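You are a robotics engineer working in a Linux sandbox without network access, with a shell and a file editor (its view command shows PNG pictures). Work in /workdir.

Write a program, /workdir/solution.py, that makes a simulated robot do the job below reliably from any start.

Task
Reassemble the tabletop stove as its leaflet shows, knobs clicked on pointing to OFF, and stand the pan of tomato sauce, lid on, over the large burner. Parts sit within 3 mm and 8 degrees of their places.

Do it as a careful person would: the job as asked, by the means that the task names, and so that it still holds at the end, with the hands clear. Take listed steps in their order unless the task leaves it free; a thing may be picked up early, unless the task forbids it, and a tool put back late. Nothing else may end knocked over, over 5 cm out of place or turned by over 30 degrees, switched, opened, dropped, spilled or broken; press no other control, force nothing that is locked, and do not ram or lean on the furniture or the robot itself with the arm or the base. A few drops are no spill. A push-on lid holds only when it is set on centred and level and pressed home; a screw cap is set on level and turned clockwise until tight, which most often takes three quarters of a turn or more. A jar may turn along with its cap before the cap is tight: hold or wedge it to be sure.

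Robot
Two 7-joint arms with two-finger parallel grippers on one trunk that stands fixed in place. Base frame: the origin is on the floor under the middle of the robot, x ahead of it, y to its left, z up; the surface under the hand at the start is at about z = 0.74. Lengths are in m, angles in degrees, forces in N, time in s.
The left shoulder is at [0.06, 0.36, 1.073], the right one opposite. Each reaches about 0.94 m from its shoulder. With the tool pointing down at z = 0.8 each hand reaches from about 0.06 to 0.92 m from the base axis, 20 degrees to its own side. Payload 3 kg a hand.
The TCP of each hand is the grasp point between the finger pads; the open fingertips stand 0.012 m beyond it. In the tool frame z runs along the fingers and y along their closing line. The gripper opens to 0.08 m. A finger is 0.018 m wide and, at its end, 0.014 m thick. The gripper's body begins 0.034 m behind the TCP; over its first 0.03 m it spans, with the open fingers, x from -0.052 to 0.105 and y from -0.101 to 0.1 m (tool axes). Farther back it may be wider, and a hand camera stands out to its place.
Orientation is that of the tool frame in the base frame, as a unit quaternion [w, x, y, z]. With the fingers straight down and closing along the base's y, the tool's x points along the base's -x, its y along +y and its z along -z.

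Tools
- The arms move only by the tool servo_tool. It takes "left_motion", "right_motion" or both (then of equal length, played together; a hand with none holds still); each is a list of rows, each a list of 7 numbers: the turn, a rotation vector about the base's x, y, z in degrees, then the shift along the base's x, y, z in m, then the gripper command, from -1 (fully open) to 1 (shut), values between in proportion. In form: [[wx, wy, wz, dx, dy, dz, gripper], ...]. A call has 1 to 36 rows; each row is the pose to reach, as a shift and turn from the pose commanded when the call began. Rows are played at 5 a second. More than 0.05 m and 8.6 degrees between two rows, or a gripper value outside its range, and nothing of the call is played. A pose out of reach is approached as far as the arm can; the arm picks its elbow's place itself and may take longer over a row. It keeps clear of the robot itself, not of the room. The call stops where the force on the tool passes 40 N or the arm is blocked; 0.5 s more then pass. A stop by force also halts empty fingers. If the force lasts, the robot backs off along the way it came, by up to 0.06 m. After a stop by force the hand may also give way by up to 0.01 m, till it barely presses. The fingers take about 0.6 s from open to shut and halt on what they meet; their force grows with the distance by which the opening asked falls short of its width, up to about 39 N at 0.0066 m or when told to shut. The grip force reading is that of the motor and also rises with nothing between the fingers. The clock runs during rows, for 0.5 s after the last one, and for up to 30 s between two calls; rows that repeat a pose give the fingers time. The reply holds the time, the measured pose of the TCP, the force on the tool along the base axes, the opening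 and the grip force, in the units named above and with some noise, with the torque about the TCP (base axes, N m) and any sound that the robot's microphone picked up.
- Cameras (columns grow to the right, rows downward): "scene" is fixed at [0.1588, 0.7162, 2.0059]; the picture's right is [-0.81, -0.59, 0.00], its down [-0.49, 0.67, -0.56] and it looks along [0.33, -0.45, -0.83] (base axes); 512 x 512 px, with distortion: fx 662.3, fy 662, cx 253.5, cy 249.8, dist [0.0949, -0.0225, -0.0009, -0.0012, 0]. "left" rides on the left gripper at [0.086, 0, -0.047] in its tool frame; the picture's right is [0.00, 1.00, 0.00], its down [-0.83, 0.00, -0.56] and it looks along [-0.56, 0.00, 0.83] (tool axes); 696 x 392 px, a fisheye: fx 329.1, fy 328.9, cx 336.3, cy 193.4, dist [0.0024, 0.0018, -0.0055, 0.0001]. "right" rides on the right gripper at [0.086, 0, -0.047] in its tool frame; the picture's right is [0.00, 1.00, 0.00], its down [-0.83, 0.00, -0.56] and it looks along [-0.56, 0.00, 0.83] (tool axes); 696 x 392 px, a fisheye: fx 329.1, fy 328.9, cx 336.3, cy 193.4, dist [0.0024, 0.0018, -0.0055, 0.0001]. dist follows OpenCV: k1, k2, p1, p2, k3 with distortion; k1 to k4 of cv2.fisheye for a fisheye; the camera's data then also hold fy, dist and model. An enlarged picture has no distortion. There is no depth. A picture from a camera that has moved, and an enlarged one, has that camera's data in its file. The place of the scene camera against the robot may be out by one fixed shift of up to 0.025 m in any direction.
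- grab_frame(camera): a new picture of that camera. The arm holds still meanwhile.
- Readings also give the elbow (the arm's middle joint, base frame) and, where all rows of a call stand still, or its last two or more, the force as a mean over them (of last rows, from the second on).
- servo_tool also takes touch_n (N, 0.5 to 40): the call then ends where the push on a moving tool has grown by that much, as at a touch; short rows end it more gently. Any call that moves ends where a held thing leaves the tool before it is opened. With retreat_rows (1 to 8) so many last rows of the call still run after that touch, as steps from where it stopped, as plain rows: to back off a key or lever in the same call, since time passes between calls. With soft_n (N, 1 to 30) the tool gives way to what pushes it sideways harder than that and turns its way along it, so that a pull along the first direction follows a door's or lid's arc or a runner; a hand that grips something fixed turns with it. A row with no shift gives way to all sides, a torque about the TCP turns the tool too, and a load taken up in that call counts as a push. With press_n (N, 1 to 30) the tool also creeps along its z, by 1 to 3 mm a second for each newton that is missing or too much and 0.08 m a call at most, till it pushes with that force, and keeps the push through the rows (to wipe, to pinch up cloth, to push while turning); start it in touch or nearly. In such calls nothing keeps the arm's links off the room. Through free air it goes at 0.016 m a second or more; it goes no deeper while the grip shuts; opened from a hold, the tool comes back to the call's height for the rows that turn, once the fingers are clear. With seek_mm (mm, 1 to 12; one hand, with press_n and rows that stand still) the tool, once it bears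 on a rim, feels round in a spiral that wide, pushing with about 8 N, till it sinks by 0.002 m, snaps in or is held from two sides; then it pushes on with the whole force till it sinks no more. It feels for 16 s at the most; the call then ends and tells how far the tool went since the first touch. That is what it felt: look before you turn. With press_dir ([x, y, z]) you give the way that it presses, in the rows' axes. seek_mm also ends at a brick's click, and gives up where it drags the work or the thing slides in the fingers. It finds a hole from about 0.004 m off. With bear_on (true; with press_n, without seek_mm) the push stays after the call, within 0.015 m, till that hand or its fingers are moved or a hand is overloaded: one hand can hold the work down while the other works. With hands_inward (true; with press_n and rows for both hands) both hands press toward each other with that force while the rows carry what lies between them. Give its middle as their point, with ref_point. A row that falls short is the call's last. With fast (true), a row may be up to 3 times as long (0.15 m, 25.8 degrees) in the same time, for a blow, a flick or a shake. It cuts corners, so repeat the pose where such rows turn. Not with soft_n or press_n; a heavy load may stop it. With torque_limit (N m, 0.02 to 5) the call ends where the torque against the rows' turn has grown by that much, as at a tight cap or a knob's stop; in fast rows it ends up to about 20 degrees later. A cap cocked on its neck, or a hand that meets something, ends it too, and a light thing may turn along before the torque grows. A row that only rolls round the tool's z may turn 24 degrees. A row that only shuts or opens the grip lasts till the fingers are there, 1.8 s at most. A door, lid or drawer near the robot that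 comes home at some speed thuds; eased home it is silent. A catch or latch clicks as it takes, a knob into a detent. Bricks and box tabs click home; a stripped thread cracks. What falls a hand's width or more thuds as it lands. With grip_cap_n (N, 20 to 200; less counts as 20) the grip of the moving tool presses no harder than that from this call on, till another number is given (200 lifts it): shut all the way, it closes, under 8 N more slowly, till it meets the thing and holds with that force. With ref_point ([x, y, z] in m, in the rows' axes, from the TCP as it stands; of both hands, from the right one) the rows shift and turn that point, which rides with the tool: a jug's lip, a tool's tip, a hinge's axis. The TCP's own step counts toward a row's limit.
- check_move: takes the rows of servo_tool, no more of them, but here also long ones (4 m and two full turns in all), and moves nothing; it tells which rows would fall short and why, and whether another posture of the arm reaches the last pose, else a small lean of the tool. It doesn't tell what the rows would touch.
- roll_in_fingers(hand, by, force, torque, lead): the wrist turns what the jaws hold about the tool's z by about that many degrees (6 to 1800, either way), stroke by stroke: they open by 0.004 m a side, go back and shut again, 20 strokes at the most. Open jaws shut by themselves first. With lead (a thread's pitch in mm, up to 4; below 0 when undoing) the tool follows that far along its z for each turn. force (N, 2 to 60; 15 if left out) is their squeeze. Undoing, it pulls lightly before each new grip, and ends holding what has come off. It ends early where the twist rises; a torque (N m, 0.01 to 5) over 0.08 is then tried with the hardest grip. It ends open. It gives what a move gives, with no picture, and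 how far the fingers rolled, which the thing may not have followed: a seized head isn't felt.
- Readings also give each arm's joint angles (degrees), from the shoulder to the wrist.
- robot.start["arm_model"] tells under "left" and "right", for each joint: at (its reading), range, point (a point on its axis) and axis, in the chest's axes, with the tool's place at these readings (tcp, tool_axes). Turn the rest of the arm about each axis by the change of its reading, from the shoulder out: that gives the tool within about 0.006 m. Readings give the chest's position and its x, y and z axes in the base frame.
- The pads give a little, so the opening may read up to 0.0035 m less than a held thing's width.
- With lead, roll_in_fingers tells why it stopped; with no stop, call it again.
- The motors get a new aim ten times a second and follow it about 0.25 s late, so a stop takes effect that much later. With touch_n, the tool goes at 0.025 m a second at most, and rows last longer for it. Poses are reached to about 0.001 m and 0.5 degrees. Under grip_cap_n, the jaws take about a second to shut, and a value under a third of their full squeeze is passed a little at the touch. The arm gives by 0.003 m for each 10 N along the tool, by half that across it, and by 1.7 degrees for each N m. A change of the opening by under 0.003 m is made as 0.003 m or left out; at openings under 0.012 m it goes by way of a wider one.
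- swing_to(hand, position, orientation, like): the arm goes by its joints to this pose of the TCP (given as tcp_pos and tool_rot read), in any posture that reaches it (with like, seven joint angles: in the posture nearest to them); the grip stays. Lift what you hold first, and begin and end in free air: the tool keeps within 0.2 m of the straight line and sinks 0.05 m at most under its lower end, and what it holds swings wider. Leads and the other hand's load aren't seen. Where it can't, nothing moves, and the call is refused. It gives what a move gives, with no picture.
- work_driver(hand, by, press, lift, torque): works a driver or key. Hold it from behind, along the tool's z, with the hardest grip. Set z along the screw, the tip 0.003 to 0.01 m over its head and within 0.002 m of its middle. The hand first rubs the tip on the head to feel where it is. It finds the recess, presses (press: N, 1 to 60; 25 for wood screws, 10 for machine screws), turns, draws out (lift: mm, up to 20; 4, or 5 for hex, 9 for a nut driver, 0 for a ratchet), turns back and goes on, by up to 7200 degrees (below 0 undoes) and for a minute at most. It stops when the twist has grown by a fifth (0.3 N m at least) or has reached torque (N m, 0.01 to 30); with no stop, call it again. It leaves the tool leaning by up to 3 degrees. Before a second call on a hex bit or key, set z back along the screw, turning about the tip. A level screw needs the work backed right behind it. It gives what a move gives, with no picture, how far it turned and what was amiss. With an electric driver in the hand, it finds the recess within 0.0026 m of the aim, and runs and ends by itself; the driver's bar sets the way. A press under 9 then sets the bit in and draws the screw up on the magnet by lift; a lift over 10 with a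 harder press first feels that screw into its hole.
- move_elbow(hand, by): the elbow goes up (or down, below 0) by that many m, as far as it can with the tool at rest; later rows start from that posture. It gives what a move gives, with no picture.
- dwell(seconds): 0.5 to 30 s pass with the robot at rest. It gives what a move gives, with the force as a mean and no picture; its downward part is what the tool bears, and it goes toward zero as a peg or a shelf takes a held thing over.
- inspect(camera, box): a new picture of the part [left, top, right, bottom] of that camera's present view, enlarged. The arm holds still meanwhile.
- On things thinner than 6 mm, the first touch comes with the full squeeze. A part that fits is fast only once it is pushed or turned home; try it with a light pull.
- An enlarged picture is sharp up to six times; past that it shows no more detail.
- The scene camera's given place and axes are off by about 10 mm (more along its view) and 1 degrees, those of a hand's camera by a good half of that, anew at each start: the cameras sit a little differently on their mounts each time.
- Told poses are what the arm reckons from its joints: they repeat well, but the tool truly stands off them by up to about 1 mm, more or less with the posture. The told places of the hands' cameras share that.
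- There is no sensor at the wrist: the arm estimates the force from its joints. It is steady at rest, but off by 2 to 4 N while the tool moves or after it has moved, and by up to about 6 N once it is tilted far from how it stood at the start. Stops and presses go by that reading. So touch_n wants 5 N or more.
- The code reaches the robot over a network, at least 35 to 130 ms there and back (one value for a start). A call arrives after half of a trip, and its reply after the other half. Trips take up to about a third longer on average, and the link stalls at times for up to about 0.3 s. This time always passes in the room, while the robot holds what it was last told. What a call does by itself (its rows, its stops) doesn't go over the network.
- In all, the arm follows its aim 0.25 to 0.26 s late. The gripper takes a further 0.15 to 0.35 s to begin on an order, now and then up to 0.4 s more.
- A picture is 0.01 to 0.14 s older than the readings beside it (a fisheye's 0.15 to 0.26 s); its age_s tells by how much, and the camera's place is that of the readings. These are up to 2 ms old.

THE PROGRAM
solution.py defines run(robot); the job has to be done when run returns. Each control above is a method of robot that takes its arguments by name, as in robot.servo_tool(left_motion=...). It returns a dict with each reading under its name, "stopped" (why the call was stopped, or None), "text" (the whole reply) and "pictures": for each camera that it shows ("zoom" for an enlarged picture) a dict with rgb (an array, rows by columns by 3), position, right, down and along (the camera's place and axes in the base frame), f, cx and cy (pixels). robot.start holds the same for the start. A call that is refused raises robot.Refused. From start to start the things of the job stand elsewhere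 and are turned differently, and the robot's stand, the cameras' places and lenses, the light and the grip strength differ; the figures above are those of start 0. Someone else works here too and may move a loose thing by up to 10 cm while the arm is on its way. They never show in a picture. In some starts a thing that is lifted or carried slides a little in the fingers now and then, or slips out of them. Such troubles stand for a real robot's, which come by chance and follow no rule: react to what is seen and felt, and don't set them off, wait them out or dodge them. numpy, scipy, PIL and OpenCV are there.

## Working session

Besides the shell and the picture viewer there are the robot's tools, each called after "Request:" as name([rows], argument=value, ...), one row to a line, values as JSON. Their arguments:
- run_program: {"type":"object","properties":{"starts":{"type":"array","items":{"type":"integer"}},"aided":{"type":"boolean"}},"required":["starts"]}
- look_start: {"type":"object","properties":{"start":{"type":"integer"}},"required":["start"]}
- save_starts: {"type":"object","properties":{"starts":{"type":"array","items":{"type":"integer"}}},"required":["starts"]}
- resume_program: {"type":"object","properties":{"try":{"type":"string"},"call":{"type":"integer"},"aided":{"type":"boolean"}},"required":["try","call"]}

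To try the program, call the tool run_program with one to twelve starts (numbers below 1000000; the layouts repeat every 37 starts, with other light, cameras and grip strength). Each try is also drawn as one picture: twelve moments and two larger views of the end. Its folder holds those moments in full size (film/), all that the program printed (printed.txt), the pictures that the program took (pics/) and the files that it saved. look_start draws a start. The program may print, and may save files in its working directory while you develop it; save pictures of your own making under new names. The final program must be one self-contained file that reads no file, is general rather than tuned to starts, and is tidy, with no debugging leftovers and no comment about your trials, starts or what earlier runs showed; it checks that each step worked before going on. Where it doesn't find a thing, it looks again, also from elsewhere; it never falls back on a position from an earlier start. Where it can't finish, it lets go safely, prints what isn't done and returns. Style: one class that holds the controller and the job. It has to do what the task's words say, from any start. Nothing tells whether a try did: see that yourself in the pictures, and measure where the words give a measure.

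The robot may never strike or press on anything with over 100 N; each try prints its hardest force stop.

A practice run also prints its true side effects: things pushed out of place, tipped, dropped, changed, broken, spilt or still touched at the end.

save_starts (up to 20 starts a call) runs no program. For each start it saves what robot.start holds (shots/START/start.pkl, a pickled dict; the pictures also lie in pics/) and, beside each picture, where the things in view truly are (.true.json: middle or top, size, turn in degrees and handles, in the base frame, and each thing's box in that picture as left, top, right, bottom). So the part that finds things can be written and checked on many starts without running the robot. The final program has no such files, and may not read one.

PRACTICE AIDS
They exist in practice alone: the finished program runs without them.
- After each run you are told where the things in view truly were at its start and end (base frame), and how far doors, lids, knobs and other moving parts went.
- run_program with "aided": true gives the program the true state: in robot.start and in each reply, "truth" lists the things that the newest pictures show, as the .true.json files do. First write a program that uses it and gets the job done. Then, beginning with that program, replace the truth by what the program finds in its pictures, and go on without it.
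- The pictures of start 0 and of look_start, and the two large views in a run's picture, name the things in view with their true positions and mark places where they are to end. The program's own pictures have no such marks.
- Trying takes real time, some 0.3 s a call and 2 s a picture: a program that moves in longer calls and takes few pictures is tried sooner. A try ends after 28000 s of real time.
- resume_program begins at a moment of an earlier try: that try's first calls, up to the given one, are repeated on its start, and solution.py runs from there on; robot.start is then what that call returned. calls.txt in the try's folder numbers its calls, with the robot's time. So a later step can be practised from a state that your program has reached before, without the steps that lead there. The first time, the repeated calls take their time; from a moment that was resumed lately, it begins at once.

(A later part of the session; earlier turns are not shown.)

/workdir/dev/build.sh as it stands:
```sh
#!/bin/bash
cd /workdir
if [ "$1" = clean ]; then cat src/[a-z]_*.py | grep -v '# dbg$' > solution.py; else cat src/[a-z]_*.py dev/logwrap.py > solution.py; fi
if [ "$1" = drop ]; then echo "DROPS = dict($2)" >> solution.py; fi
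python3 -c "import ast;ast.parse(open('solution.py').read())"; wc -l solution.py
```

Request:
run_program(starts=[335,336,337,338,339,340,341,342,343,344,345,346])

```text
start 335: the program ran to its end; ended at 847 s after 461 calls; force stops 0; side effects: none; picture: runs/049_start335/film.png
truly, at the start (base frame, m): tabletop stove middle [0.59, -0.111, 0.779], turned -94.0 degrees; mixer tube middle [0.835, 0.016, 0.755], turned -121.0 degrees; large burner crown middle [0.662, 0.382, 0.749], turned -80.0 degrees; large flame cap middle [0.788, -0.114, 0.745], turned -81.0 degrees; pan stand middle [0.604, 0.217, 0.766], turned -97.0 degrees; mixer tube middle [0.753, -0.002, 0.755], turned -55.0 degrees; medium burner crown middle [0.878, 0.308, 0.749], turned -128.0 degrees; medium flame cap middle [0.811, -0.207, 0.745], turned -112.0 degrees; pan stand middle [0.83, 0.184, 0.766], turned -83.0 degrees; mixer tube middle [0.795, 0.06, 0.755], turned -57.0 degrees; small burner crown middle [0.82, 0.434, 0.749], turned -52.0 degrees; small flame cap middle [0.755, -0.294, 0.745], turned -106.0 degrees; pan stand middle [0.542, 0.388, 0.766], turned -94.0 degrees; small sauce pan middle [0.894, -0.491, 0.762], turned -114.0 degrees; pan lid middle [0.681, -0.485, 0.759], turned -83.0 degrees; control knob middle [0.499, -0.381, 0.752], turned -57.0 degrees
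truly, at the end (base frame, m): tabletop stove middle [0.59, -0.111, 0.779], turned -94.0 degrees; large burner crown middle [0.624, 0.032, 0.815], turned -91.0 degrees; large flame cap middle [0.628, 0.032, 0.826], turned -82.0 degrees; pan stand middle [0.628, 0.031, 0.816], turned -94.0 degrees; medium burner crown middle [0.614, -0.113, 0.815], turned -94.0 degrees; medium flame cap middle [0.619, -0.114, 0.826], turned -131.0 degrees; pan stand middle [0.618, -0.113, 0.816], turned -95.0 degrees; small burner crown middle [0.604, -0.257, 0.815], turned -93.0 degrees; small flame cap middle [0.609, -0.257, 0.826], turned -119.0 degrees; pan stand middle [0.608, -0.259, 0.816], turned -94.0 degrees; small sauce pan middle [0.613, 0.083, 0.864], turned 106.0 degrees; pan lid middle [0.627, 0.03, 0.9], turned -87.0 degrees; control knob middle [0.506, -0.251, 0.805], turned -94.0 degrees; control knob middle [0.526, 0.039, 0.805], turned -94.0 degrees; control knob middle [0.516, -0.106, 0.805], turned -95.0 degrees; jar lid middle [0.57, 0.603, 0.747], turned -90.0 degrees
Setback: the medium cap slipped out of the fingers.
Setback: something has been moved.
The stove is assembled and the lidded pan stands on it.

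start 336: the program ran to its end; ended at 823 s after 450 calls; force stops 0; side effects: none; picture: runs/049_start336/film.png
truly, at the start (base frame, m): tabletop stove middle [0.624, -0.117, 0.779], turned -86.0 degrees; mixer tube middle [0.815, 0.105, 0.755], turned -108.0 degrees; large burner crown middle [0.726, 0.343, 0.749], turned -70.0 degrees; large flame cap middle [0.818, -0.115, 0.745], turned -82.0 degrees; pan stand middle [0.575, 0.208, 0.766], turned -84.0 degrees; mixer tube middle [0.814, 0.04, 0.755], turned -88.0 degrees; medium burner crown middle [0.896, 0.299, 0.749], turned -108.0 degrees; medium flame cap middle [0.826, -0.199, 0.745], turned -98.0 degrees; pan stand middle [0.744, 0.227, 0.766], turned -90.0 degrees; mixer tube middle [0.806, -0.019, 0.755], turned -63.0 degrees; small burner crown middle [0.868, 0.415, 0.749], turned -40.0 degrees; small flame cap middle [0.782, -0.312, 0.745], turned -86.0 degrees; pan stand middle [0.58, 0.381, 0.766], turned -58.0 degrees; small sauce pan middle [0.825, -0.511, 0.762], turned -91.0 degrees; pan lid middle [0.673, -0.45, 0.759], turned -92.0 degrees; control knob middle [0.445, -0.356, 0.752], turned -43.0 degrees
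truly, at the end (base frame, m): tabletop stove middle [0.624, -0.117, 0.779], turned -86.0 degrees; large burner crown middle [0.638, 0.03, 0.815], turned -86.0 degrees; large flame cap middle [0.643, 0.03, 0.826], turned -78.0 degrees; pan stand middle [0.662, -0.26, 0.816], turned -86.0 degrees; medium burner crown middle [0.647, -0.115, 0.815], turned -88.0 degrees; medium flame cap middle [0.651, -0.115, 0.826], turned -96.0 degrees; pan stand middle [0.642, 0.03, 0.816], turned -87.0 degrees; small burner crown middle [0.658, -0.26, 0.815], turned -86.0 degrees; small flame cap middle [0.662, -0.26, 0.826], turned -81.0 degrees; pan stand middle [0.652, -0.115, 0.816], turned -86.0 degrees; small sauce pan middle [0.621, 0.08, 0.864], turned 114.0 degrees; pan lid middle [0.643, 0.031, 0.9], turned -88.0 degrees; control knob middle [0.54, 0.023, 0.805], turned -87.0 degrees; control knob middle [0.55, -0.122, 0.805], turned -86.0 degrees; control knob middle [0.56, -0.267, 0.805], turned -86.0 degrees; jar lid middle [0.57, 0.603, 0.747], turned -90.0 degrees
The stove is assembled and the lidded pan stands on it.

start 337: the program ran to its end; ended at 787 s after 437 calls; force stops 0; side effects: none; picture: runs/049_start337/film.png
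truly, at the start (base frame, m): tabletop stove middle [0.587, -0.103, 0.779], turned -97.0 degrees; mixer tube middle [0.751, -0.023, 0.755], turned -124.0 degrees; large burner crown middle [0.726, 0.343, 0.749], turned -70.0 degrees; large flame cap middle [0.818, -0.077, 0.745], turned -98.0 degrees; pan stand middle [0.556, 0.216, 0.766], turned -88.0 degrees; mixer tube middle [0.748, 0.105, 0.755], turned -114.0 degrees; medium burner crown middle [0.857, 0.343, 0.749], turned -111.0 degrees; medium flame cap middle [0.832, -0.192, 0.745], turned -87.0 degrees; pan stand middle [0.785, 0.207, 0.766], turned -87.0 degrees; mixer tube middle [0.778, 0.055, 0.755], turned -84.0 degrees; small burner crown middle [0.715, 0.446, 0.749], turned -34.0 degrees; small flame cap middle [0.801, -0.267, 0.745], turned -127.0 degrees; pan stand middle [0.583, 0.385, 0.766], turned -109.0 degrees; small sauce pan middle [0.884, -0.512, 0.762], turned -90.0 degrees; pan lid middle [0.68, -0.469, 0.759], turned -83.0 degrees; control knob middle [0.497, -0.381, 0.752], turned -65.0 degrees
truly, at the end (base frame, m): tabletop stove middle [0.587, -0.103, 0.779], turned -97.0 degrees; large burner crown middle [0.629, 0.038, 0.815], turned -97.0 degrees; large flame cap middle [0.633, 0.038, 0.826], turned -105.0 degrees; pan stand middle [0.598, -0.252, 0.816], turned -98.0 degrees; medium burner crown middle [0.611, -0.107, 0.815], turned -97.0 degrees; medium flame cap middle [0.616, -0.108, 0.826], turned -131.0 degrees; pan stand middle [0.616, -0.107, 0.816], turned -98.0 degrees; small burner crown middle [0.593, -0.25, 0.815], turned -97.0 degrees; small flame cap middle [0.596, -0.251, 0.826], turned -114.0 degrees; pan stand middle [0.633, 0.038, 0.816], turned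 -97.0 degrees; small sauce pan middle [0.621, 0.09, 0.864], turned 103.0 degrees; pan lid middle [0.634, 0.037, 0.9], turned -80.0 degrees; control knob middle [0.532, 0.05, 0.805], turned -97.0 degrees; control knob middle [0.514, -0.094, 0.805], turned -97.0 degrees; control knob middle [0.496, -0.238, 0.805], turned -98.0 degrees; jar lid middle [0.57, 0.603, 0.747], turned -90.0 degrees
Setback: something has been moved.
The stove is assembled and the lidded pan stands on it.

start 338: the program ran to its end; ended at 819 s after 453 calls; force stops 0; side effects: none; picture: runs/049_start338/film.png
truly, at the start (base frame, m): tabletop stove middle [0.627, -0.101, 0.779], turned -93.0 degrees; mixer tube middle [0.768, 0.078, 0.755], turned -106.0 degrees; large burner crown middle [0.687, 0.384, 0.749], turned -69.0 degrees; large flame cap middle [0.803, -0.145, 0.745], turned -100.0 degrees; pan stand middle [0.571, 0.22, 0.766], turned -94.0 degrees; mixer tube middle [0.782, -0.049, 0.755], turned -115.0 degrees; medium burner crown middle [0.867, 0.25, 0.749], turned -151.0 degrees; medium flame cap middle [0.801, -0.239, 0.745], turned -74.0 degrees; pan stand middle [0.733, 0.217, 0.766], turned -91.0 degrees; mixer tube middle [0.835, -0.021, 0.755], turned -115.0 degrees; small burner crown middle [0.811, 0.449, 0.749], turned -24.0 degrees; small flame cap middle [0.792, -0.313, 0.745], turned -84.0 degrees; pan stand middle [0.542, 0.383, 0.766], turned -67.0 degrees; small sauce pan middle [0.877, -0.489, 0.762], turned -102.0 degrees; pan lid middle [0.684, -0.446, 0.759], turned -83.0 degrees; control knob middle [0.566, -0.37, 0.752], turned -60.0 degrees
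truly, at the end (base frame, m): tabletop stove middle [0.627, -0.101, 0.779], turned -93.0 degrees; large burner crown middle [0.658, 0.042, 0.815], turned -93.0 degrees; large flame cap middle [0.664, 0.042, 0.826], turned -113.0 degrees; pan stand middle [0.647, -0.248, 0.816], turned -93.0 degrees; medium burner crown middle [0.651, -0.103, 0.815], turned -94.0 degrees; medium flame cap middle [0.655, -0.103, 0.826], turned -38.0 degrees; pan stand middle [0.663, 0.042, 0.816], turned -94.0 degrees; small burner crown middle [0.642, -0.247, 0.815], turned -93.0 degrees; small flame cap middle [0.647, -0.247, 0.826], turned -87.0 degrees; pan stand middle [0.655, -0.103, 0.816], turned -93.0 degrees; small sauce pan middle [0.647, 0.094, 0.864], turned 107.0 degrees; pan lid middle [0.663, 0.042, 0.9], turned -87.0 degrees; control knob middle [0.553, -0.097, 0.805], turned -93.0 degrees; control knob middle [0.561, 0.048, 0.805], turned -94.0 degrees; control knob middle [0.545, -0.242, 0.805], turned -93.0 degrees; jar lid middle [0.57, 0.603, 0.747], turned -90.0 degrees
Setback: something has been moved.
The stove is assembled and the lidded pan stands on it.

start 339: the program ran to its end; ended at 804 s after 443 calls; force stops 0; side effects: none; picture: runs/049_start339/film.png
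truly, at the start (base frame, m): tabletop stove middle [0.586, -0.106, 0.779], turned -96.0 degrees; mixer tube middle [0.689, 0.157, 0.755], turned -73.0 degrees; large burner crown middle [0.707, 0.289, 0.749], turned -86.0 degrees; large flame cap middle [0.799, -0.101, 0.745], turned -58.0 degrees; pan stand middle [0.568, 0.222, 0.766], turned -89.0 degrees; mixer tube middle [0.83, 0.062, 0.755], turned -58.0 degrees; medium burner crown middle [0.824, 0.341, 0.749], turned -115.0 degrees; medium flame cap middle [0.819, -0.243, 0.745], turned -91.0 degrees; pan stand middle [0.845, 0.205, 0.766], turned -99.0 degrees; mixer tube middle [0.813, 0.027, 0.755], turned -125.0 degrees; small burner crown middle [0.915, 0.371, 0.749], turned -38.0 degrees; small flame cap middle [0.802, -0.338, 0.745], turned -76.0 degrees; pan stand middle [0.547, 0.377, 0.766], turned -74.0 degrees; small sauce pan middle [0.857, -0.508, 0.762], turned -88.0 degrees; pan lid middle [0.679, -0.441, 0.759], turned -97.0 degrees; control knob middle [0.521, -0.382, 0.752], turned -52.0 degrees
truly, at the end (base frame, m): tabletop stove middle [0.586, -0.106, 0.779], turned -96.0 degrees; large burner crown middle [0.625, 0.036, 0.815], turned -96.0 degrees; large flame cap middle [0.63, 0.035, 0.826], turned -64.0 degrees; pan stand middle [0.599, -0.253, 0.816], turned -97.0 degrees; medium burner crown middle [0.61, -0.108, 0.815], turned -96.0 degrees; medium flame cap middle [0.615, -0.109, 0.826], turned -107.0 degrees; pan stand middle [0.63, 0.034, 0.816], turned -96.0 degrees; small burner crown middle [0.594, -0.253, 0.815], turned -98.0 degrees; small flame cap middle [0.598, -0.253, 0.826], turned -74.0 degrees; pan stand middle [0.614, -0.11, 0.816], turned -96.0 degrees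; small sauce pan middle [0.617, 0.087, 0.864], turned 104.0 degrees; pan lid middle [0.631, 0.034, 0.9], turned -93.0 degrees; control knob middle [0.497, -0.243, 0.805], turned -97.0 degrees; control knob middle [0.513, -0.098, 0.805], turned -96.0 degrees; control knob middle [0.528, 0.046, 0.805], turned -97.0 degrees; jar lid middle [0.57, 0.603, 0.747], turned -90.0 degrees
Setback: the large crown slipped out of the fingers.
The stove is assembled and the lidded pan stands on it.

start 340: the program ran to its end; ended at 858 s after 465 calls; force stops 0; side effects: none; picture: runs/049_start340/film.png
truly, at the start (base frame, m): tabletop stove middle [0.636, -0.102, 0.779], turned -96.0 degrees; mixer tube middle [0.791, 0.09, 0.755], turned -115.0 degrees; large burner crown middle [0.726, 0.336, 0.749], turned -78.0 degrees; large flame cap middle [0.813, -0.079, 0.745], turned -82.0 degrees; pan stand middle [0.574, 0.211, 0.766], turned -90.0 degrees; mixer tube middle [0.8, 0.016, 0.755], turned -72.0 degrees; medium burner crown middle [0.891, 0.279, 0.749], turned -102.0 degrees; medium flame cap middle [0.812, -0.201, 0.745], turned -93.0 degrees; pan stand middle [0.729, 0.216, 0.766], turned -95.0 degrees; mixer tube middle [0.786, -0.019, 0.755], turned -89.0 degrees; small burner crown middle [0.813, 0.373, 0.749], turned -28.0 degrees; small flame cap middle [0.818, -0.297, 0.745], turned -75.0 degrees; pan stand middle [0.544, 0.396, 0.766], turned -62.0 degrees; small sauce pan middle [0.85, -0.487, 0.762], turned -100.0 degrees; pan lid middle [0.677, -0.45, 0.759], turned -90.0 degrees; control knob middle [0.468, -0.361, 0.752], turned -71.0 degrees
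truly, at the end (base frame, m): tabletop stove middle [0.636, -0.102, 0.779], turned -96.0 degrees; large burner crown middle [0.674, 0.04, 0.815], turned -93.0 degrees; large flame cap middle [0.679, 0.04, 0.826], turned -105.0 degrees; pan stand middle [0.651, -0.249, 0.816], turned -96.0 degrees; medium burner crown middle [0.66, -0.103, 0.815], turned -95.0 degrees; medium flame cap middle [0.665, -0.103, 0.826], turned -68.0 degrees; pan stand middle [0.678, 0.039, 0.816], turned -96.0 degrees; small burner crown middle [0.646, -0.249, 0.815], turned -95.0 degrees; small flame cap middle [0.65, -0.25, 0.826], turned -70.0 degrees; pan stand middle [0.665, -0.105, 0.816], turned -96.0 degrees; small sauce pan middle [0.664, 0.092, 0.864], turned 104.0 degrees; pan lid middle [0.678, 0.04, 0.9], turned -85.0 degrees; control knob middle [0.577, 0.05, 0.805], turned -96.0 degrees; control knob middle [0.563, -0.095, 0.805], turned -96.0 degrees; control knob middle [0.549, -0.239, 0.805], turned -96.0 degrees; jar lid middle [0.57, 0.603, 0.747], turned -90.0 degrees
The stove is assembled and the lidded pan stands on it.

start 341: the program ran to its end; ended at 813 s after 450 calls; force stops 0; side effects: none; picture: runs/049_start341/film.png
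truly, at the start (base frame, m): tabletop stove middle [0.622, -0.126, 0.779], turned -89.0 degrees; mixer tube middle [0.758, 0.042, 0.755], turned -106.0 degrees; large burner crown middle [0.721, 0.34, 0.749], turned -67.0 degrees; large flame cap middle [0.825, -0.141, 0.745], turned -92.0 degrees; pan stand middle [0.548, 0.184, 0.766], turned -101.0 degrees; mixer tube middle [0.793, 0.032, 0.755], turned -94.0 degrees; medium burner crown middle [0.899, 0.215, 0.749], turned -89.0 degrees; medium flame cap middle [0.82, -0.223, 0.745], turned -104.0 degrees; pan stand middle [0.753, 0.193, 0.766], turned -78.0 degrees; mixer tube middle [0.818, -0.03, 0.755], turned -92.0 degrees; small burner crown middle [0.779, 0.449, 0.749], turned -4.0 degrees; small flame cap middle [0.79, -0.327, 0.745], turned -65.0 degrees; pan stand middle [0.58, 0.339, 0.766], turned -82.0 degrees; small sauce pan middle [0.851, -0.506, 0.762], turned -92.0 degrees; pan lid middle [0.684, -0.473, 0.759], turned -93.0 degrees; control knob middle [0.474, -0.398, 0.752], turned -39.0 degrees
truly, at the end (base frame, m): tabletop stove middle [0.622, -0.126, 0.779], turned -89.0 degrees; large burner crown middle [0.645, 0.019, 0.815], turned -90.0 degrees; large flame cap middle [0.65, 0.019, 0.826], turned -112.0 degrees; pan stand middle [0.652, -0.271, 0.816], turned -90.0 degrees; medium burner crown middle [0.645, -0.126, 0.815], turned -90.0 degrees; medium flame cap middle [0.649, -0.126, 0.826], turned -123.0 degrees; pan stand middle [0.65, -0.126, 0.816], turned -90.0 degrees; small burner crown middle [0.647, -0.272, 0.815], turned -89.0 degrees; small flame cap middle [0.651, -0.272, 0.826], turned -63.0 degrees; pan stand middle [0.649, 0.019, 0.816], turned -90.0 degrees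; small sauce pan middle [0.63, 0.069, 0.864], turned 111.0 degrees; pan lid middle [0.65, 0.019, 0.9], turned -92.0 degrees; control knob middle [0.547, 0.018, 0.805], turned -90.0 degrees; control knob middle [0.548, -0.127, 0.805], turned -90.0 degrees; control knob middle [0.549, -0.272, 0.805], turned -90.0 degrees; screw band middle [0.58, 0.52, 0.75], turned -90.0 degrees
The stove is assembled and the lidded pan stands on it.

start 342: the program ran to its end; ended at 832 s after 446 calls; force stops 0; side effects: none; picture: runs/049_start342/film.png
truly, at the start (base frame, m): tabletop stove middle [0.617, -0.118, 0.779], turned -86.0 degrees; mixer tube middle [0.707, 0.178, 0.755], turned -86.0 degrees; large burner crown middle [0.707, 0.343, 0.749], turned -71.0 degrees; large flame cap middle [0.79, -0.141, 0.745], turned -81.0 degrees; pan stand middle [0.546, 0.197, 0.766], turned -79.0 degrees; mixer tube middle [0.764, 0.065, 0.755], turned -101.0 degrees; medium burner crown middle [0.857, 0.316, 0.749], turned -119.0 degrees; medium flame cap middle [0.797, -0.23, 0.745], turned -86.0 degrees; pan stand middle [0.803, 0.201, 0.766], turned -91.0 degrees; mixer tube middle [0.773, -0.03, 0.755], turned -98.0 degrees; small burner crown middle [0.721, 0.431, 0.749], turned -44.0 degrees; small flame cap middle [0.786, -0.335, 0.745], turned -100.0 degrees; pan stand middle [0.583, 0.409, 0.766], turned -83.0 degrees; small sauce pan middle [0.865, -0.517, 0.762], turned -110.0 degrees; pan lid middle [0.671, -0.436, 0.759], turned -90.0 degrees; control knob middle [0.492, -0.414, 0.752], turned -92.0 degrees
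truly, at the end (base frame, m): tabletop stove middle [0.617, -0.118, 0.779], turned -86.0 degrees; large burner crown middle [0.63, 0.028, 0.815], turned -86.0 degrees; large flame cap middle [0.635, 0.028, 0.826], turned -57.0 degrees; pan stand middle [0.658, -0.26, 0.816], turned -86.0 degrees; medium burner crown middle [0.641, -0.116, 0.815], turned -86.0 degrees; medium flame cap middle [0.645, -0.116, 0.826], turned -72.0 degrees; pan stand middle [0.634, 0.029, 0.816], turned -86.0 degrees; small burner crown middle [0.652, -0.26, 0.815], turned -85.0 degrees; small flame cap middle [0.656, -0.26, 0.826], turned -105.0 degrees; pan stand middle [0.645, -0.115, 0.816], turned -86.0 degrees; small sauce pan middle [0.611, 0.078, 0.864], turned 115.0 degrees; pan lid middle [0.634, 0.028, 0.9], turned -92.0 degrees; control knob middle [0.532, 0.021, 0.805], turned -86.0 degrees; control knob middle [0.543, -0.123, 0.805], turned -86.0 degrees; control knob middle [0.555, -0.268, 0.805], turned -85.0 degrees; jar lid middle [0.57, 0.603, 0.747], turned -90.0 degrees
Setback: the hand met something on its way down to the tube.
The stove is assembled and the lidded pan stands on it.

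start 343: the program ran to its end; ended at 754 s after 438 calls; force stops 0; side effects: none; picture: runs/049_start343/film.png
truly, at the start (base frame, m): tabletop stove middle [0.614, -0.115, 0.779], turned -91.0 degrees; mixer tube middle [0.708, 0.18, 0.755], turned -97.0 degrees; large burner crown middle [0.712, 0.341, 0.749], turned -102.0 degrees; large flame cap middle [0.79, -0.116, 0.745], turned -94.0 degrees; pan stand middle [0.587, 0.205, 0.766], turned -69.0 degrees; mixer tube middle [0.762, 0.027, 0.755], turned -116.0 degrees; medium burner crown middle [0.861, 0.355, 0.749], turned -152.0 degrees; medium flame cap middle [0.8, -0.212, 0.745], turned -96.0 degrees; pan stand middle [0.813, 0.19, 0.766], turned -97.0 degrees; mixer tube middle [0.815, 0.023, 0.755], turned -57.0 degrees; small burner crown middle [0.706, 0.442, 0.749], turned -44.0 degrees; small flame cap middle [0.777, -0.283, 0.745], turned -104.0 degrees; pan stand middle [0.534, 0.4, 0.766], turned -102.0 degrees; small sauce pan middle [0.856, -0.509, 0.762], turned -97.0 degrees; pan lid middle [0.672, -0.443, 0.759], turned -92.0 degrees; control knob middle [0.452, -0.326, 0.752], turned -72.0 degrees
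truly, at the end (base frame, m): tabletop stove middle [0.614, -0.115, 0.779], turned -91.0 degrees; large burner crown middle [0.639, 0.03, 0.815], turned -91.0 degrees; large flame cap middle [0.643, 0.03, 0.826], turned -39.0 degrees; pan stand middle [0.641, -0.259, 0.816], turned -90.0 degrees; medium burner crown middle [0.638, -0.115, 0.815], turned -91.0 degrees; medium flame cap middle [0.643, -0.115, 0.826], turned -86.0 degrees; pan stand middle [0.644, 0.03, 0.816], turned -91.0 degrees; small burner crown middle [0.636, -0.26, 0.815], turned -90.0 degrees; small flame cap middle [0.64, -0.259, 0.826], turned -104.0 degrees; pan stand middle [0.642, -0.115, 0.816], turned -91.0 degrees; small sauce pan middle [0.626, 0.081, 0.864], turned 110.0 degrees; pan lid middle [0.644, 0.03, 0.9], turned -92.0 degrees; control knob middle [0.538, -0.259, 0.805], turned -91.0 degrees; control knob middle [0.541, 0.031, 0.805], turned -91.0 degrees; control knob middle [0.54, -0.114, 0.805], turned -91.0 degrees; jar lid middle [0.57, 0.603, 0.747], turned -90.0 degrees
Setback: the stand slipped out of the fingers.
The stove is assembled and the lidded pan stands on it.

start 344: the program ran to its end; ended at 811 s after 444 calls; force stops 0; side effects: none; picture: runs/049_start344/film.png
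truly, at the start (base frame, m): tabletop stove middle [0.59, -0.104, 0.779], turned -86.0 degrees; mixer tube middle [0.743, 0.076, 0.755], turned -89.0 degrees; large burner crown middle [0.666, 0.375, 0.749], turned -77.0 degrees; large flame cap middle [0.787, -0.136, 0.745], turned -92.0 degrees; pan stand middle [0.613, 0.209, 0.766], turned -86.0 degrees; mixer tube middle [0.818, 0.052, 0.755], turned -105.0 degrees; medium burner crown middle [0.898, 0.336, 0.749], turned -100.0 degrees; medium flame cap middle [0.777, -0.221, 0.745], turned -97.0 degrees; pan stand middle [0.84, 0.196, 0.766], turned -116.0 degrees; mixer tube middle [0.829, -0.023, 0.755], turned -123.0 degrees; small burner crown middle [0.801, 0.333, 0.749], turned 1.0 degrees; small flame cap middle [0.809, -0.338, 0.745], turned -89.0 degrees; pan stand middle [0.535, 0.356, 0.766], turned -83.0 degrees; small sauce pan middle [0.849, -0.516, 0.762], turned -93.0 degrees; pan lid middle [0.677, -0.45, 0.759], turned -90.0 degrees; control knob middle [0.566, -0.376, 0.752], turned -54.0 degrees
truly, at the end (base frame, m): tabletop stove middle [0.59, -0.104, 0.779], turned -86.0 degrees; large burner crown middle [0.604, 0.042, 0.815], turned -86.0 degrees; large flame cap middle [0.608, 0.043, 0.826], turned -89.0 degrees; pan stand middle [0.607, 0.042, 0.816], turned -86.0 degrees; medium burner crown middle [0.614, -0.103, 0.815], turned -86.0 degrees; medium flame cap middle [0.619, -0.102, 0.826], turned -94.0 degrees; pan stand middle [0.629, -0.247, 0.816], turned -86.0 degrees; small burner crown middle [0.626, -0.247, 0.815], turned -86.0 degrees; small flame cap middle [0.631, -0.246, 0.826], turned -95.0 degrees; pan stand middle [0.618, -0.102, 0.816], turned -86.0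 degrees; small sauce pan middle [0.585, 0.092, 0.864], turned 114.0 degrees; pan lid middle [0.608, 0.043, 0.9], turned -86.0 degrees; control knob middle [0.517, -0.11, 0.805], turned -86.0 degrees; control knob middle [0.528, -0.254, 0.805], turned -86.0 degrees; control knob middle [0.506, 0.035, 0.805], turned -86.0 degrees; jar lid middle [0.57, 0.603, 0.747], turned -90.0 degrees
The stove is assembled and the lidded pan stands on it.

start 345: the program ran to its end; ended at 779 s after 428 calls; force stops 0; side effects: none; picture: runs/049_start345/film.png
truly, at the start (base frame, m): tabletop stove middle [0.594, -0.1, 0.779], turned -91.0 degrees; mixer tube middle [0.842, -0.022, 0.755], turned -90.0 degrees; large burner crown middle [0.68, 0.311, 0.749], turned -66.0 degrees; large flame cap middle [0.794, -0.107, 0.745], turned -70.0 degrees; pan stand middle [0.527, 0.212, 0.766], turned -103.0 degrees; mixer tube middle [0.759, 0.062, 0.755], turned -105.0 degrees; medium burner crown middle [0.888, 0.337, 0.749], turned -135.0 degrees; medium flame cap middle [0.783, -0.196, 0.745], turned -75.0 degrees; pan stand middle [0.824, 0.204, 0.766], turned -81.0 degrees; mixer tube middle [0.777, 0.004, 0.755], turned -125.0 degrees; small burner crown middle [0.739, 0.392, 0.749], turned 0.0 degrees; small flame cap middle [0.795, -0.293, 0.745], turned -76.0 degrees; pan stand middle [0.521, 0.384, 0.766], turned -65.0 degrees; small sauce pan middle [0.877, -0.497, 0.762], turned -115.0 degrees; pan lid middle [0.671, -0.463, 0.759], turned -90.0 degrees; control knob middle [0.423, -0.297, 0.752], turned -102.0 degrees
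truly, at the end (base frame, m): tabletop stove middle [0.594, -0.1, 0.779], turned -91.0 degrees; large burner crown middle [0.621, 0.045, 0.815], turned -91.0 degrees; large flame cap middle [0.625, 0.044, 0.826], turned -81.0 degrees; pan stand middle [0.626, 0.044, 0.816], turned -91.0 degrees; medium burner crown middle [0.618, -0.1, 0.815], turned -91.0 degrees; medium flame cap middle [0.622, -0.101, 0.826], turned -76.0 degrees; pan stand middle [0.619, -0.246, 0.816], turned -91.0 degrees; small burner crown middle [0.615, -0.246, 0.815], turned -91.0 degrees; small flame cap middle [0.619, -0.245, 0.826], turned -78.0 degrees; pan stand middle [0.622, -0.1, 0.816], turned -91.0 degrees; small sauce pan middle [0.609, 0.095, 0.864], turned 108.0 degrees; pan lid middle [0.626, 0.043, 0.9], turned -91.0 degrees; control knob middle [0.524, 0.047, 0.805], turned -92.0 degrees; control knob middle [0.52, -0.098, 0.805], turned -91.0 degrees; control knob middle [0.517, -0.243, 0.805], turned -91.0 degrees; jar lid middle [0.57, 0.603, 0.747], turned -90.0 degrees
Setback: the knob is not between the fingers.
The stove is assembled and the lidded pan stands on it.

start 346: the program ran to its end; ended at 687 s after 393 calls; force stops 0; side effects: none; picture: runs/049_start346/film.png
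truly, at the start (base frame, m): tabletop stove middle [0.606, -0.095, 0.779], turned -91.0 degrees; mixer tube middle [0.783, -0.048, 0.755], turned -75.0 degrees; large burner crown middle [0.726, 0.343, 0.749], turned -70.0 degrees; large flame cap middle [0.791, -0.124, 0.745], turned -103.0 degrees; pan stand middle [0.54, 0.213, 0.766], turned -89.0 degrees; mixer tube middle [0.801, 0.09, 0.755], turned -56.0 degrees; medium burner crown middle [0.821, 0.342, 0.749], turned -125.0 degrees; medium flame cap middle [0.788, -0.234, 0.745], turned -105.0 degrees; pan stand middle [0.816, 0.22, 0.766], turned -84.0 degrees; mixer tube middle [0.741, 0.083, 0.755], turned -99.0 degrees; small burner crown middle [0.732, 0.426, 0.749], turned -44.0 degrees; small flame cap middle [0.757, -0.302, 0.745], turned -87.0 degrees; pan stand middle [0.561, 0.392, 0.766], turned -62.0 degrees; small sauce pan middle [0.875, -0.495, 0.762], turned -108.0 degrees; pan lid middle [0.677, -0.45, 0.759], turned -90.0 degrees; control knob middle [0.557, -0.384, 0.752], turned -93.0 degrees
truly, at the end (base frame, m): tabletop stove middle [0.606, -0.095, 0.779], turned -91.0 degrees; large burner crown middle [0.633, 0.05, 0.815], turned -92.0 degrees; large flame cap middle [0.638, 0.05, 0.826], turned -75.0 degrees; pan stand middle [0.631, -0.241, 0.816], turned -92.0 degrees; medium burner crown middle [0.63, -0.095, 0.815], turned -91.0 degrees; medium flame cap middle [0.635, -0.095, 0.826], turned -96.0 degrees; pan stand middle [0.639, 0.049, 0.816], turned -92.0 degrees; small burner crown middle [0.626, -0.241, 0.815], turned -91.0 degrees; small flame cap middle [0.63, -0.24, 0.826], turned -89.0 degrees; pan stand middle [0.635, -0.095, 0.816], turned -92.0 degrees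; small sauce pan middle [0.62, 0.102, 0.864], turned 109.0 degrees; pan lid middle [0.638, 0.05, 0.9], turned -91.0 degrees; control knob middle [0.536, 0.052, 0.805], turned -92.0 degrees; control knob middle [0.532, -0.093, 0.805], turned -92.0 degrees; control knob middle [0.529, -0.238, 0.805], turned -92.0 degrees; jar lid middle [0.57, 0.603, 0.747], turned -90.0 degrees
The stove is assembled and the lidded pan stands on it.
```

```bash
cd /workdir && dev/build.sh clean && cmp solution.py bak/v12_clean.py && python3 dev/ends.py <<'E'
335|590 -111 -94|624 32 -91 614 -113 -94 604 -257 -93|628 32 619 -114 609 -257|628 31 -94 618 -113 -95 608 -259 -94|613 83 106|627 30|506 -251 -94 526 39 -94 516 -106 -95
336|624 -117 -86|638 30 -86 647 -115 -88 658 -260 -86|643 30 651 -115 662 -260|662 -260 -86 642 30 -87 652 -115 -86|621 80 114|643 31|540 23 -87 550 -122 -86 560 -267 -86
337|587 -103 -97|629 38 -97 611 -107 -97 593 -250 -97|633 38 616 -108 596 -251|598 -252 -98 616 -107 -98 633 38 -97|621 90 103|634 37|532 50 -97 514 -94 -97 496 -238 -98
338|627 -101 -93|658 42 -93 651 -103 -94 642 -247 -93|664 42 655 -103 647 -247|647 -248 -93 663 42 -94 655 -103 -93|647 94 107|663 42|553 -97 -93 561 48 -94 545 -242 -93
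339|586 -106 -96|625 36 -96 610 -108 -96 594 -253 -98|630 35 615 -109 598 -253|599 -253 -97 630 34 -96 614 -110 -96|617 87 104|631 34|497 -243 -97 513 -98 -96 528 46 -97
340|636 -102 -96|674 40 -93 660 -103 -95 646 -249 -95|679 40 665 -103 650 -250|651 -249 -96 678 39 -96 665 -105 -96|664 92 104|678 40|577 50 -96 563 -95 -96 549 -239 -96
341|622 -126 -89|645 19 -90 645 -126 -90 647 -272 -89|650 19 649 -126 651 -272|652 -271 -90 650 -126 -90 649 19 -90|630 69 111|650 19|547 18 -90 548 -127 -90 549 -272 -90
342|617 -118 -86|630 28 -86 641 -116 -86 652 -260 -85|635 28 645 -116 656 -260|658 -260 -86 634 29 -86 645 -115 -86|611 78 115|634 28|532 21 -86 543 -123 -86 555 -268 -85
343|614 -115 -91|639 30 -91 638 -115 -91 636 -260 -90|643 30 643 -115 640 -259|641 -259 -90 644 30 -91 642 -115 -91|626 81 110|644 30|538 -259 -91 541 31 -91 540 -114 -91
344|590 -104 -86|604 42 -86 614 -103 -86 626 -247 -86|608 43 619 -102 631 -246|607 42 -86 629 -247 -86 618 -102 -86|585 92 114|608 43|517 -110 -86 528 -254 -86 506 35 -86
345|594 -100 -91|621 45 -91 618 -100 -91 615 -246 -91|625 44 622 -101 619 -245|626 44 -91 619 -246 -91 622 -100 -91|609 95 108|626 43|524 47 -92 520 -98 -91 517 -243 -91
346|606 -95 -91|633 50 -92 630 -95 -91 626 -241 -91|638 50 635 -95 630 -240|631 -241 -92 639 49 -92 635 -95 -92|620 102 109|638 50|536 52 -92 532 -93 -92 529 -238 -92
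E
grep -B14 -A6 "TROUBLE" runs/049_start342/dbg.txt | cut -c1-170; echo ----; grep -B6 -A3 "TROUBLE" runs/049_start345/dbg.txt | cut -c1-170; grep -h "peak" runs/049*/dbg.txt | tr '\n' ' '
```

```text
1827 solution.py
335 mm: crown 0.6 cap 1.5 stand 1.4 knob 0.5 pan 0.9 lid 1.3 | deg: crown 3 stand 1 knob 1 pan 0
336 mm: crown 0.8 cap 1.0 stand 0.4 knob 0.5 pan 1.3 lid 0.5 | deg: crown 2 stand 1 knob 1 pan 0
337 mm: crown 1.2 cap 2.0 stand 2.0 knob 0.5 pan 0.5 lid 0.8 | deg: crown 0 stand 1 knob 1 pan 0
338 mm: crown 0.9 cap 1.2 stand 0.7 knob 0.3 pan 0.1 lid 0.2 | deg: crown 1 stand 1 knob 1 pan 0
339 mm: crown 0.7 cap 1.2 stand 1.4 knob 0.7 pan 1.2 lid 1.0 | deg: crown 2 stand 1 knob 1 pan 0
340 mm: crown 1.4 cap 2.1 stand 1.3 knob 0.8 pan 0.9 lid 1.1 | deg: crown 3 stand 0 knob 0 pan 0
341 mm: crown 1.2 cap 1.3 stand 0.8 knob 0.4 pan 1.1 lid 0.8 | deg: crown 0 stand 0 knob 0 pan 0
342 mm: crown 0.9 cap 1.4 stand 2.0 knob 0.7 pan 0.2 lid 0.9 | deg: crown 1 stand 0 knob 1 pan 1
343 mm: crown 0.4 cap 1.4 stand 1.4 knob 0.6 pan 1.1 lid 0.5 | deg: crown 1 stand 1 knob 0 pan 1
344 mm: crown 1.6 cap 2.0 stand 0.7 knob 0.9 pan 0.3 lid 1.1 | deg: crown 0 stand 0 knob 0 pan 0
345 mm: crown 1.0 cap 0.8 stand 0.7 knob 0.5 pan 0.8 lid 0.5 | deg: crown 0 stand 0 knob 1 pan 1
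346 mm: crown 0.7 cap 1.2 stand 1.5 knob 0.5 pan 1.5 lid 0.8 | deg: crown 1 stand 1 knob 1 pan 0
[40] found tube [764.3  63.9 740.2  -0.    0. ] 0.67 0.39
[40] found large crown [711.  343.6 740.3  18.9   0. ] 0.74 0.39
[40] found stand [802.9 201.2 740.1  -0.6   0. ] 0.87 0.37
[40] found small crown [724.  434.3 740.2  46.2   0. ] 0.75 0.37
[40] found stand [546.3 196.5 740.2  11.4   0. ] 0.88 0.36
[40] found stand [583.1 409.1 739.3   6.4   0. ] 0.88 0.36
[40] found tube [773.9 -31.2 739.8   0.    0. ] 0.63 0.34
[40] found knob [ 646.9 -547.9  740.5   57.2    0. ] 0.75 0.3
[40] found medium crown [860.6 313.7 740.2 -28.2   0. ] 0.71 0.28
[40] found pan [ 884.1 -466.4  739.  -109.4    0.1] 0.58 0.2
[40] 85s tube [706.9 177.6 740.    0.    0. ] -> place left [-10.   4.   0.] [ 0.634  0.029  0.821 -5.452  4.     0.   ] 1.2
[42]    above [706.8 177.9 739.4   0.    0. ] 0.78 81 
[43]    ! the force on the tool changed by as much as w None
[43]    short 5.0 off [ 0.4 -1.2] push -0.4
[43] TROUBLE the hand met something on its way down to the tube
[61] found large cap [ 790.  -140.8  739.4   -0.     0. ] 0.87 0.65
[61] found medium cap [ 797.3 -229.7  738.6   -0.     0. ] 0.87 0.62
[61] found lid [ 671.2 -436.1  740.2    0.     0. ] 0.83 0.58
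[61] found knob [ 493.5 -466.9  739.4  -19.8    0. ] 0.83 0.56
[61] found small cap [ 785.4 -335.3  739.3   -0.     0. ] 0.84 0.52
[61] found tube [707.2 178.  740.2  -0.    0. ] 0.77 0.51
----
[256]    short 0.1 off [-0.1  0. ] push -2.7
[260]    base [-0.3  0.   0.3] 0.97 40
[260]    CHECK knob [-0.2 -0.1  0.1] [ 0.  -0.6  0.1] 0.78 107
[260] 469s knob [ 467.9 -392.1  740.   -61.1    0. ] -> place right [119.  -0.   0.] [  0.521  -0.098   0.819 178.538   0.05   -0.011] 1.6
[263]    above [ 467.  -391.4  739.7  -60.6    0. ] 0.93 109 
[264]    short 0.1 off [0.2 0. ] push -0.8
[265] TROUBLE the knob is not between the fingers
[270] found knob [ 393.7 -429.8  739.3  -61.     0. ] 0.92 0.66
[270] 486s knob [ 393.7 -429.8  740.   -61.     0. ] -> place right [119.  -0.   0.] [  0.521  -0.098   0.819 178.538   0.05   -0.011] 1.6
[272]    above [ 394.1 -430.2  739.6  -61.7    0. ] 0.92 108 
[461] peak MB 392 cpu 80 [450] peak MB 311 cpu 74 [437] peak MB 309 cpu 68 [453] peak MB 310 cpu 72 [443] peak MB 401 cpu 75 [465] peak MB 310 cpu 80 [450] peak MB 309 cpu 76 [446] peak MB 310 cpu 94 [438] peak MB 426 cpu 76 [444] peak MB 310 cpu 76 [428] peak MB 310 cpu 71 [393] peak MB 310 cpu 63 
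```

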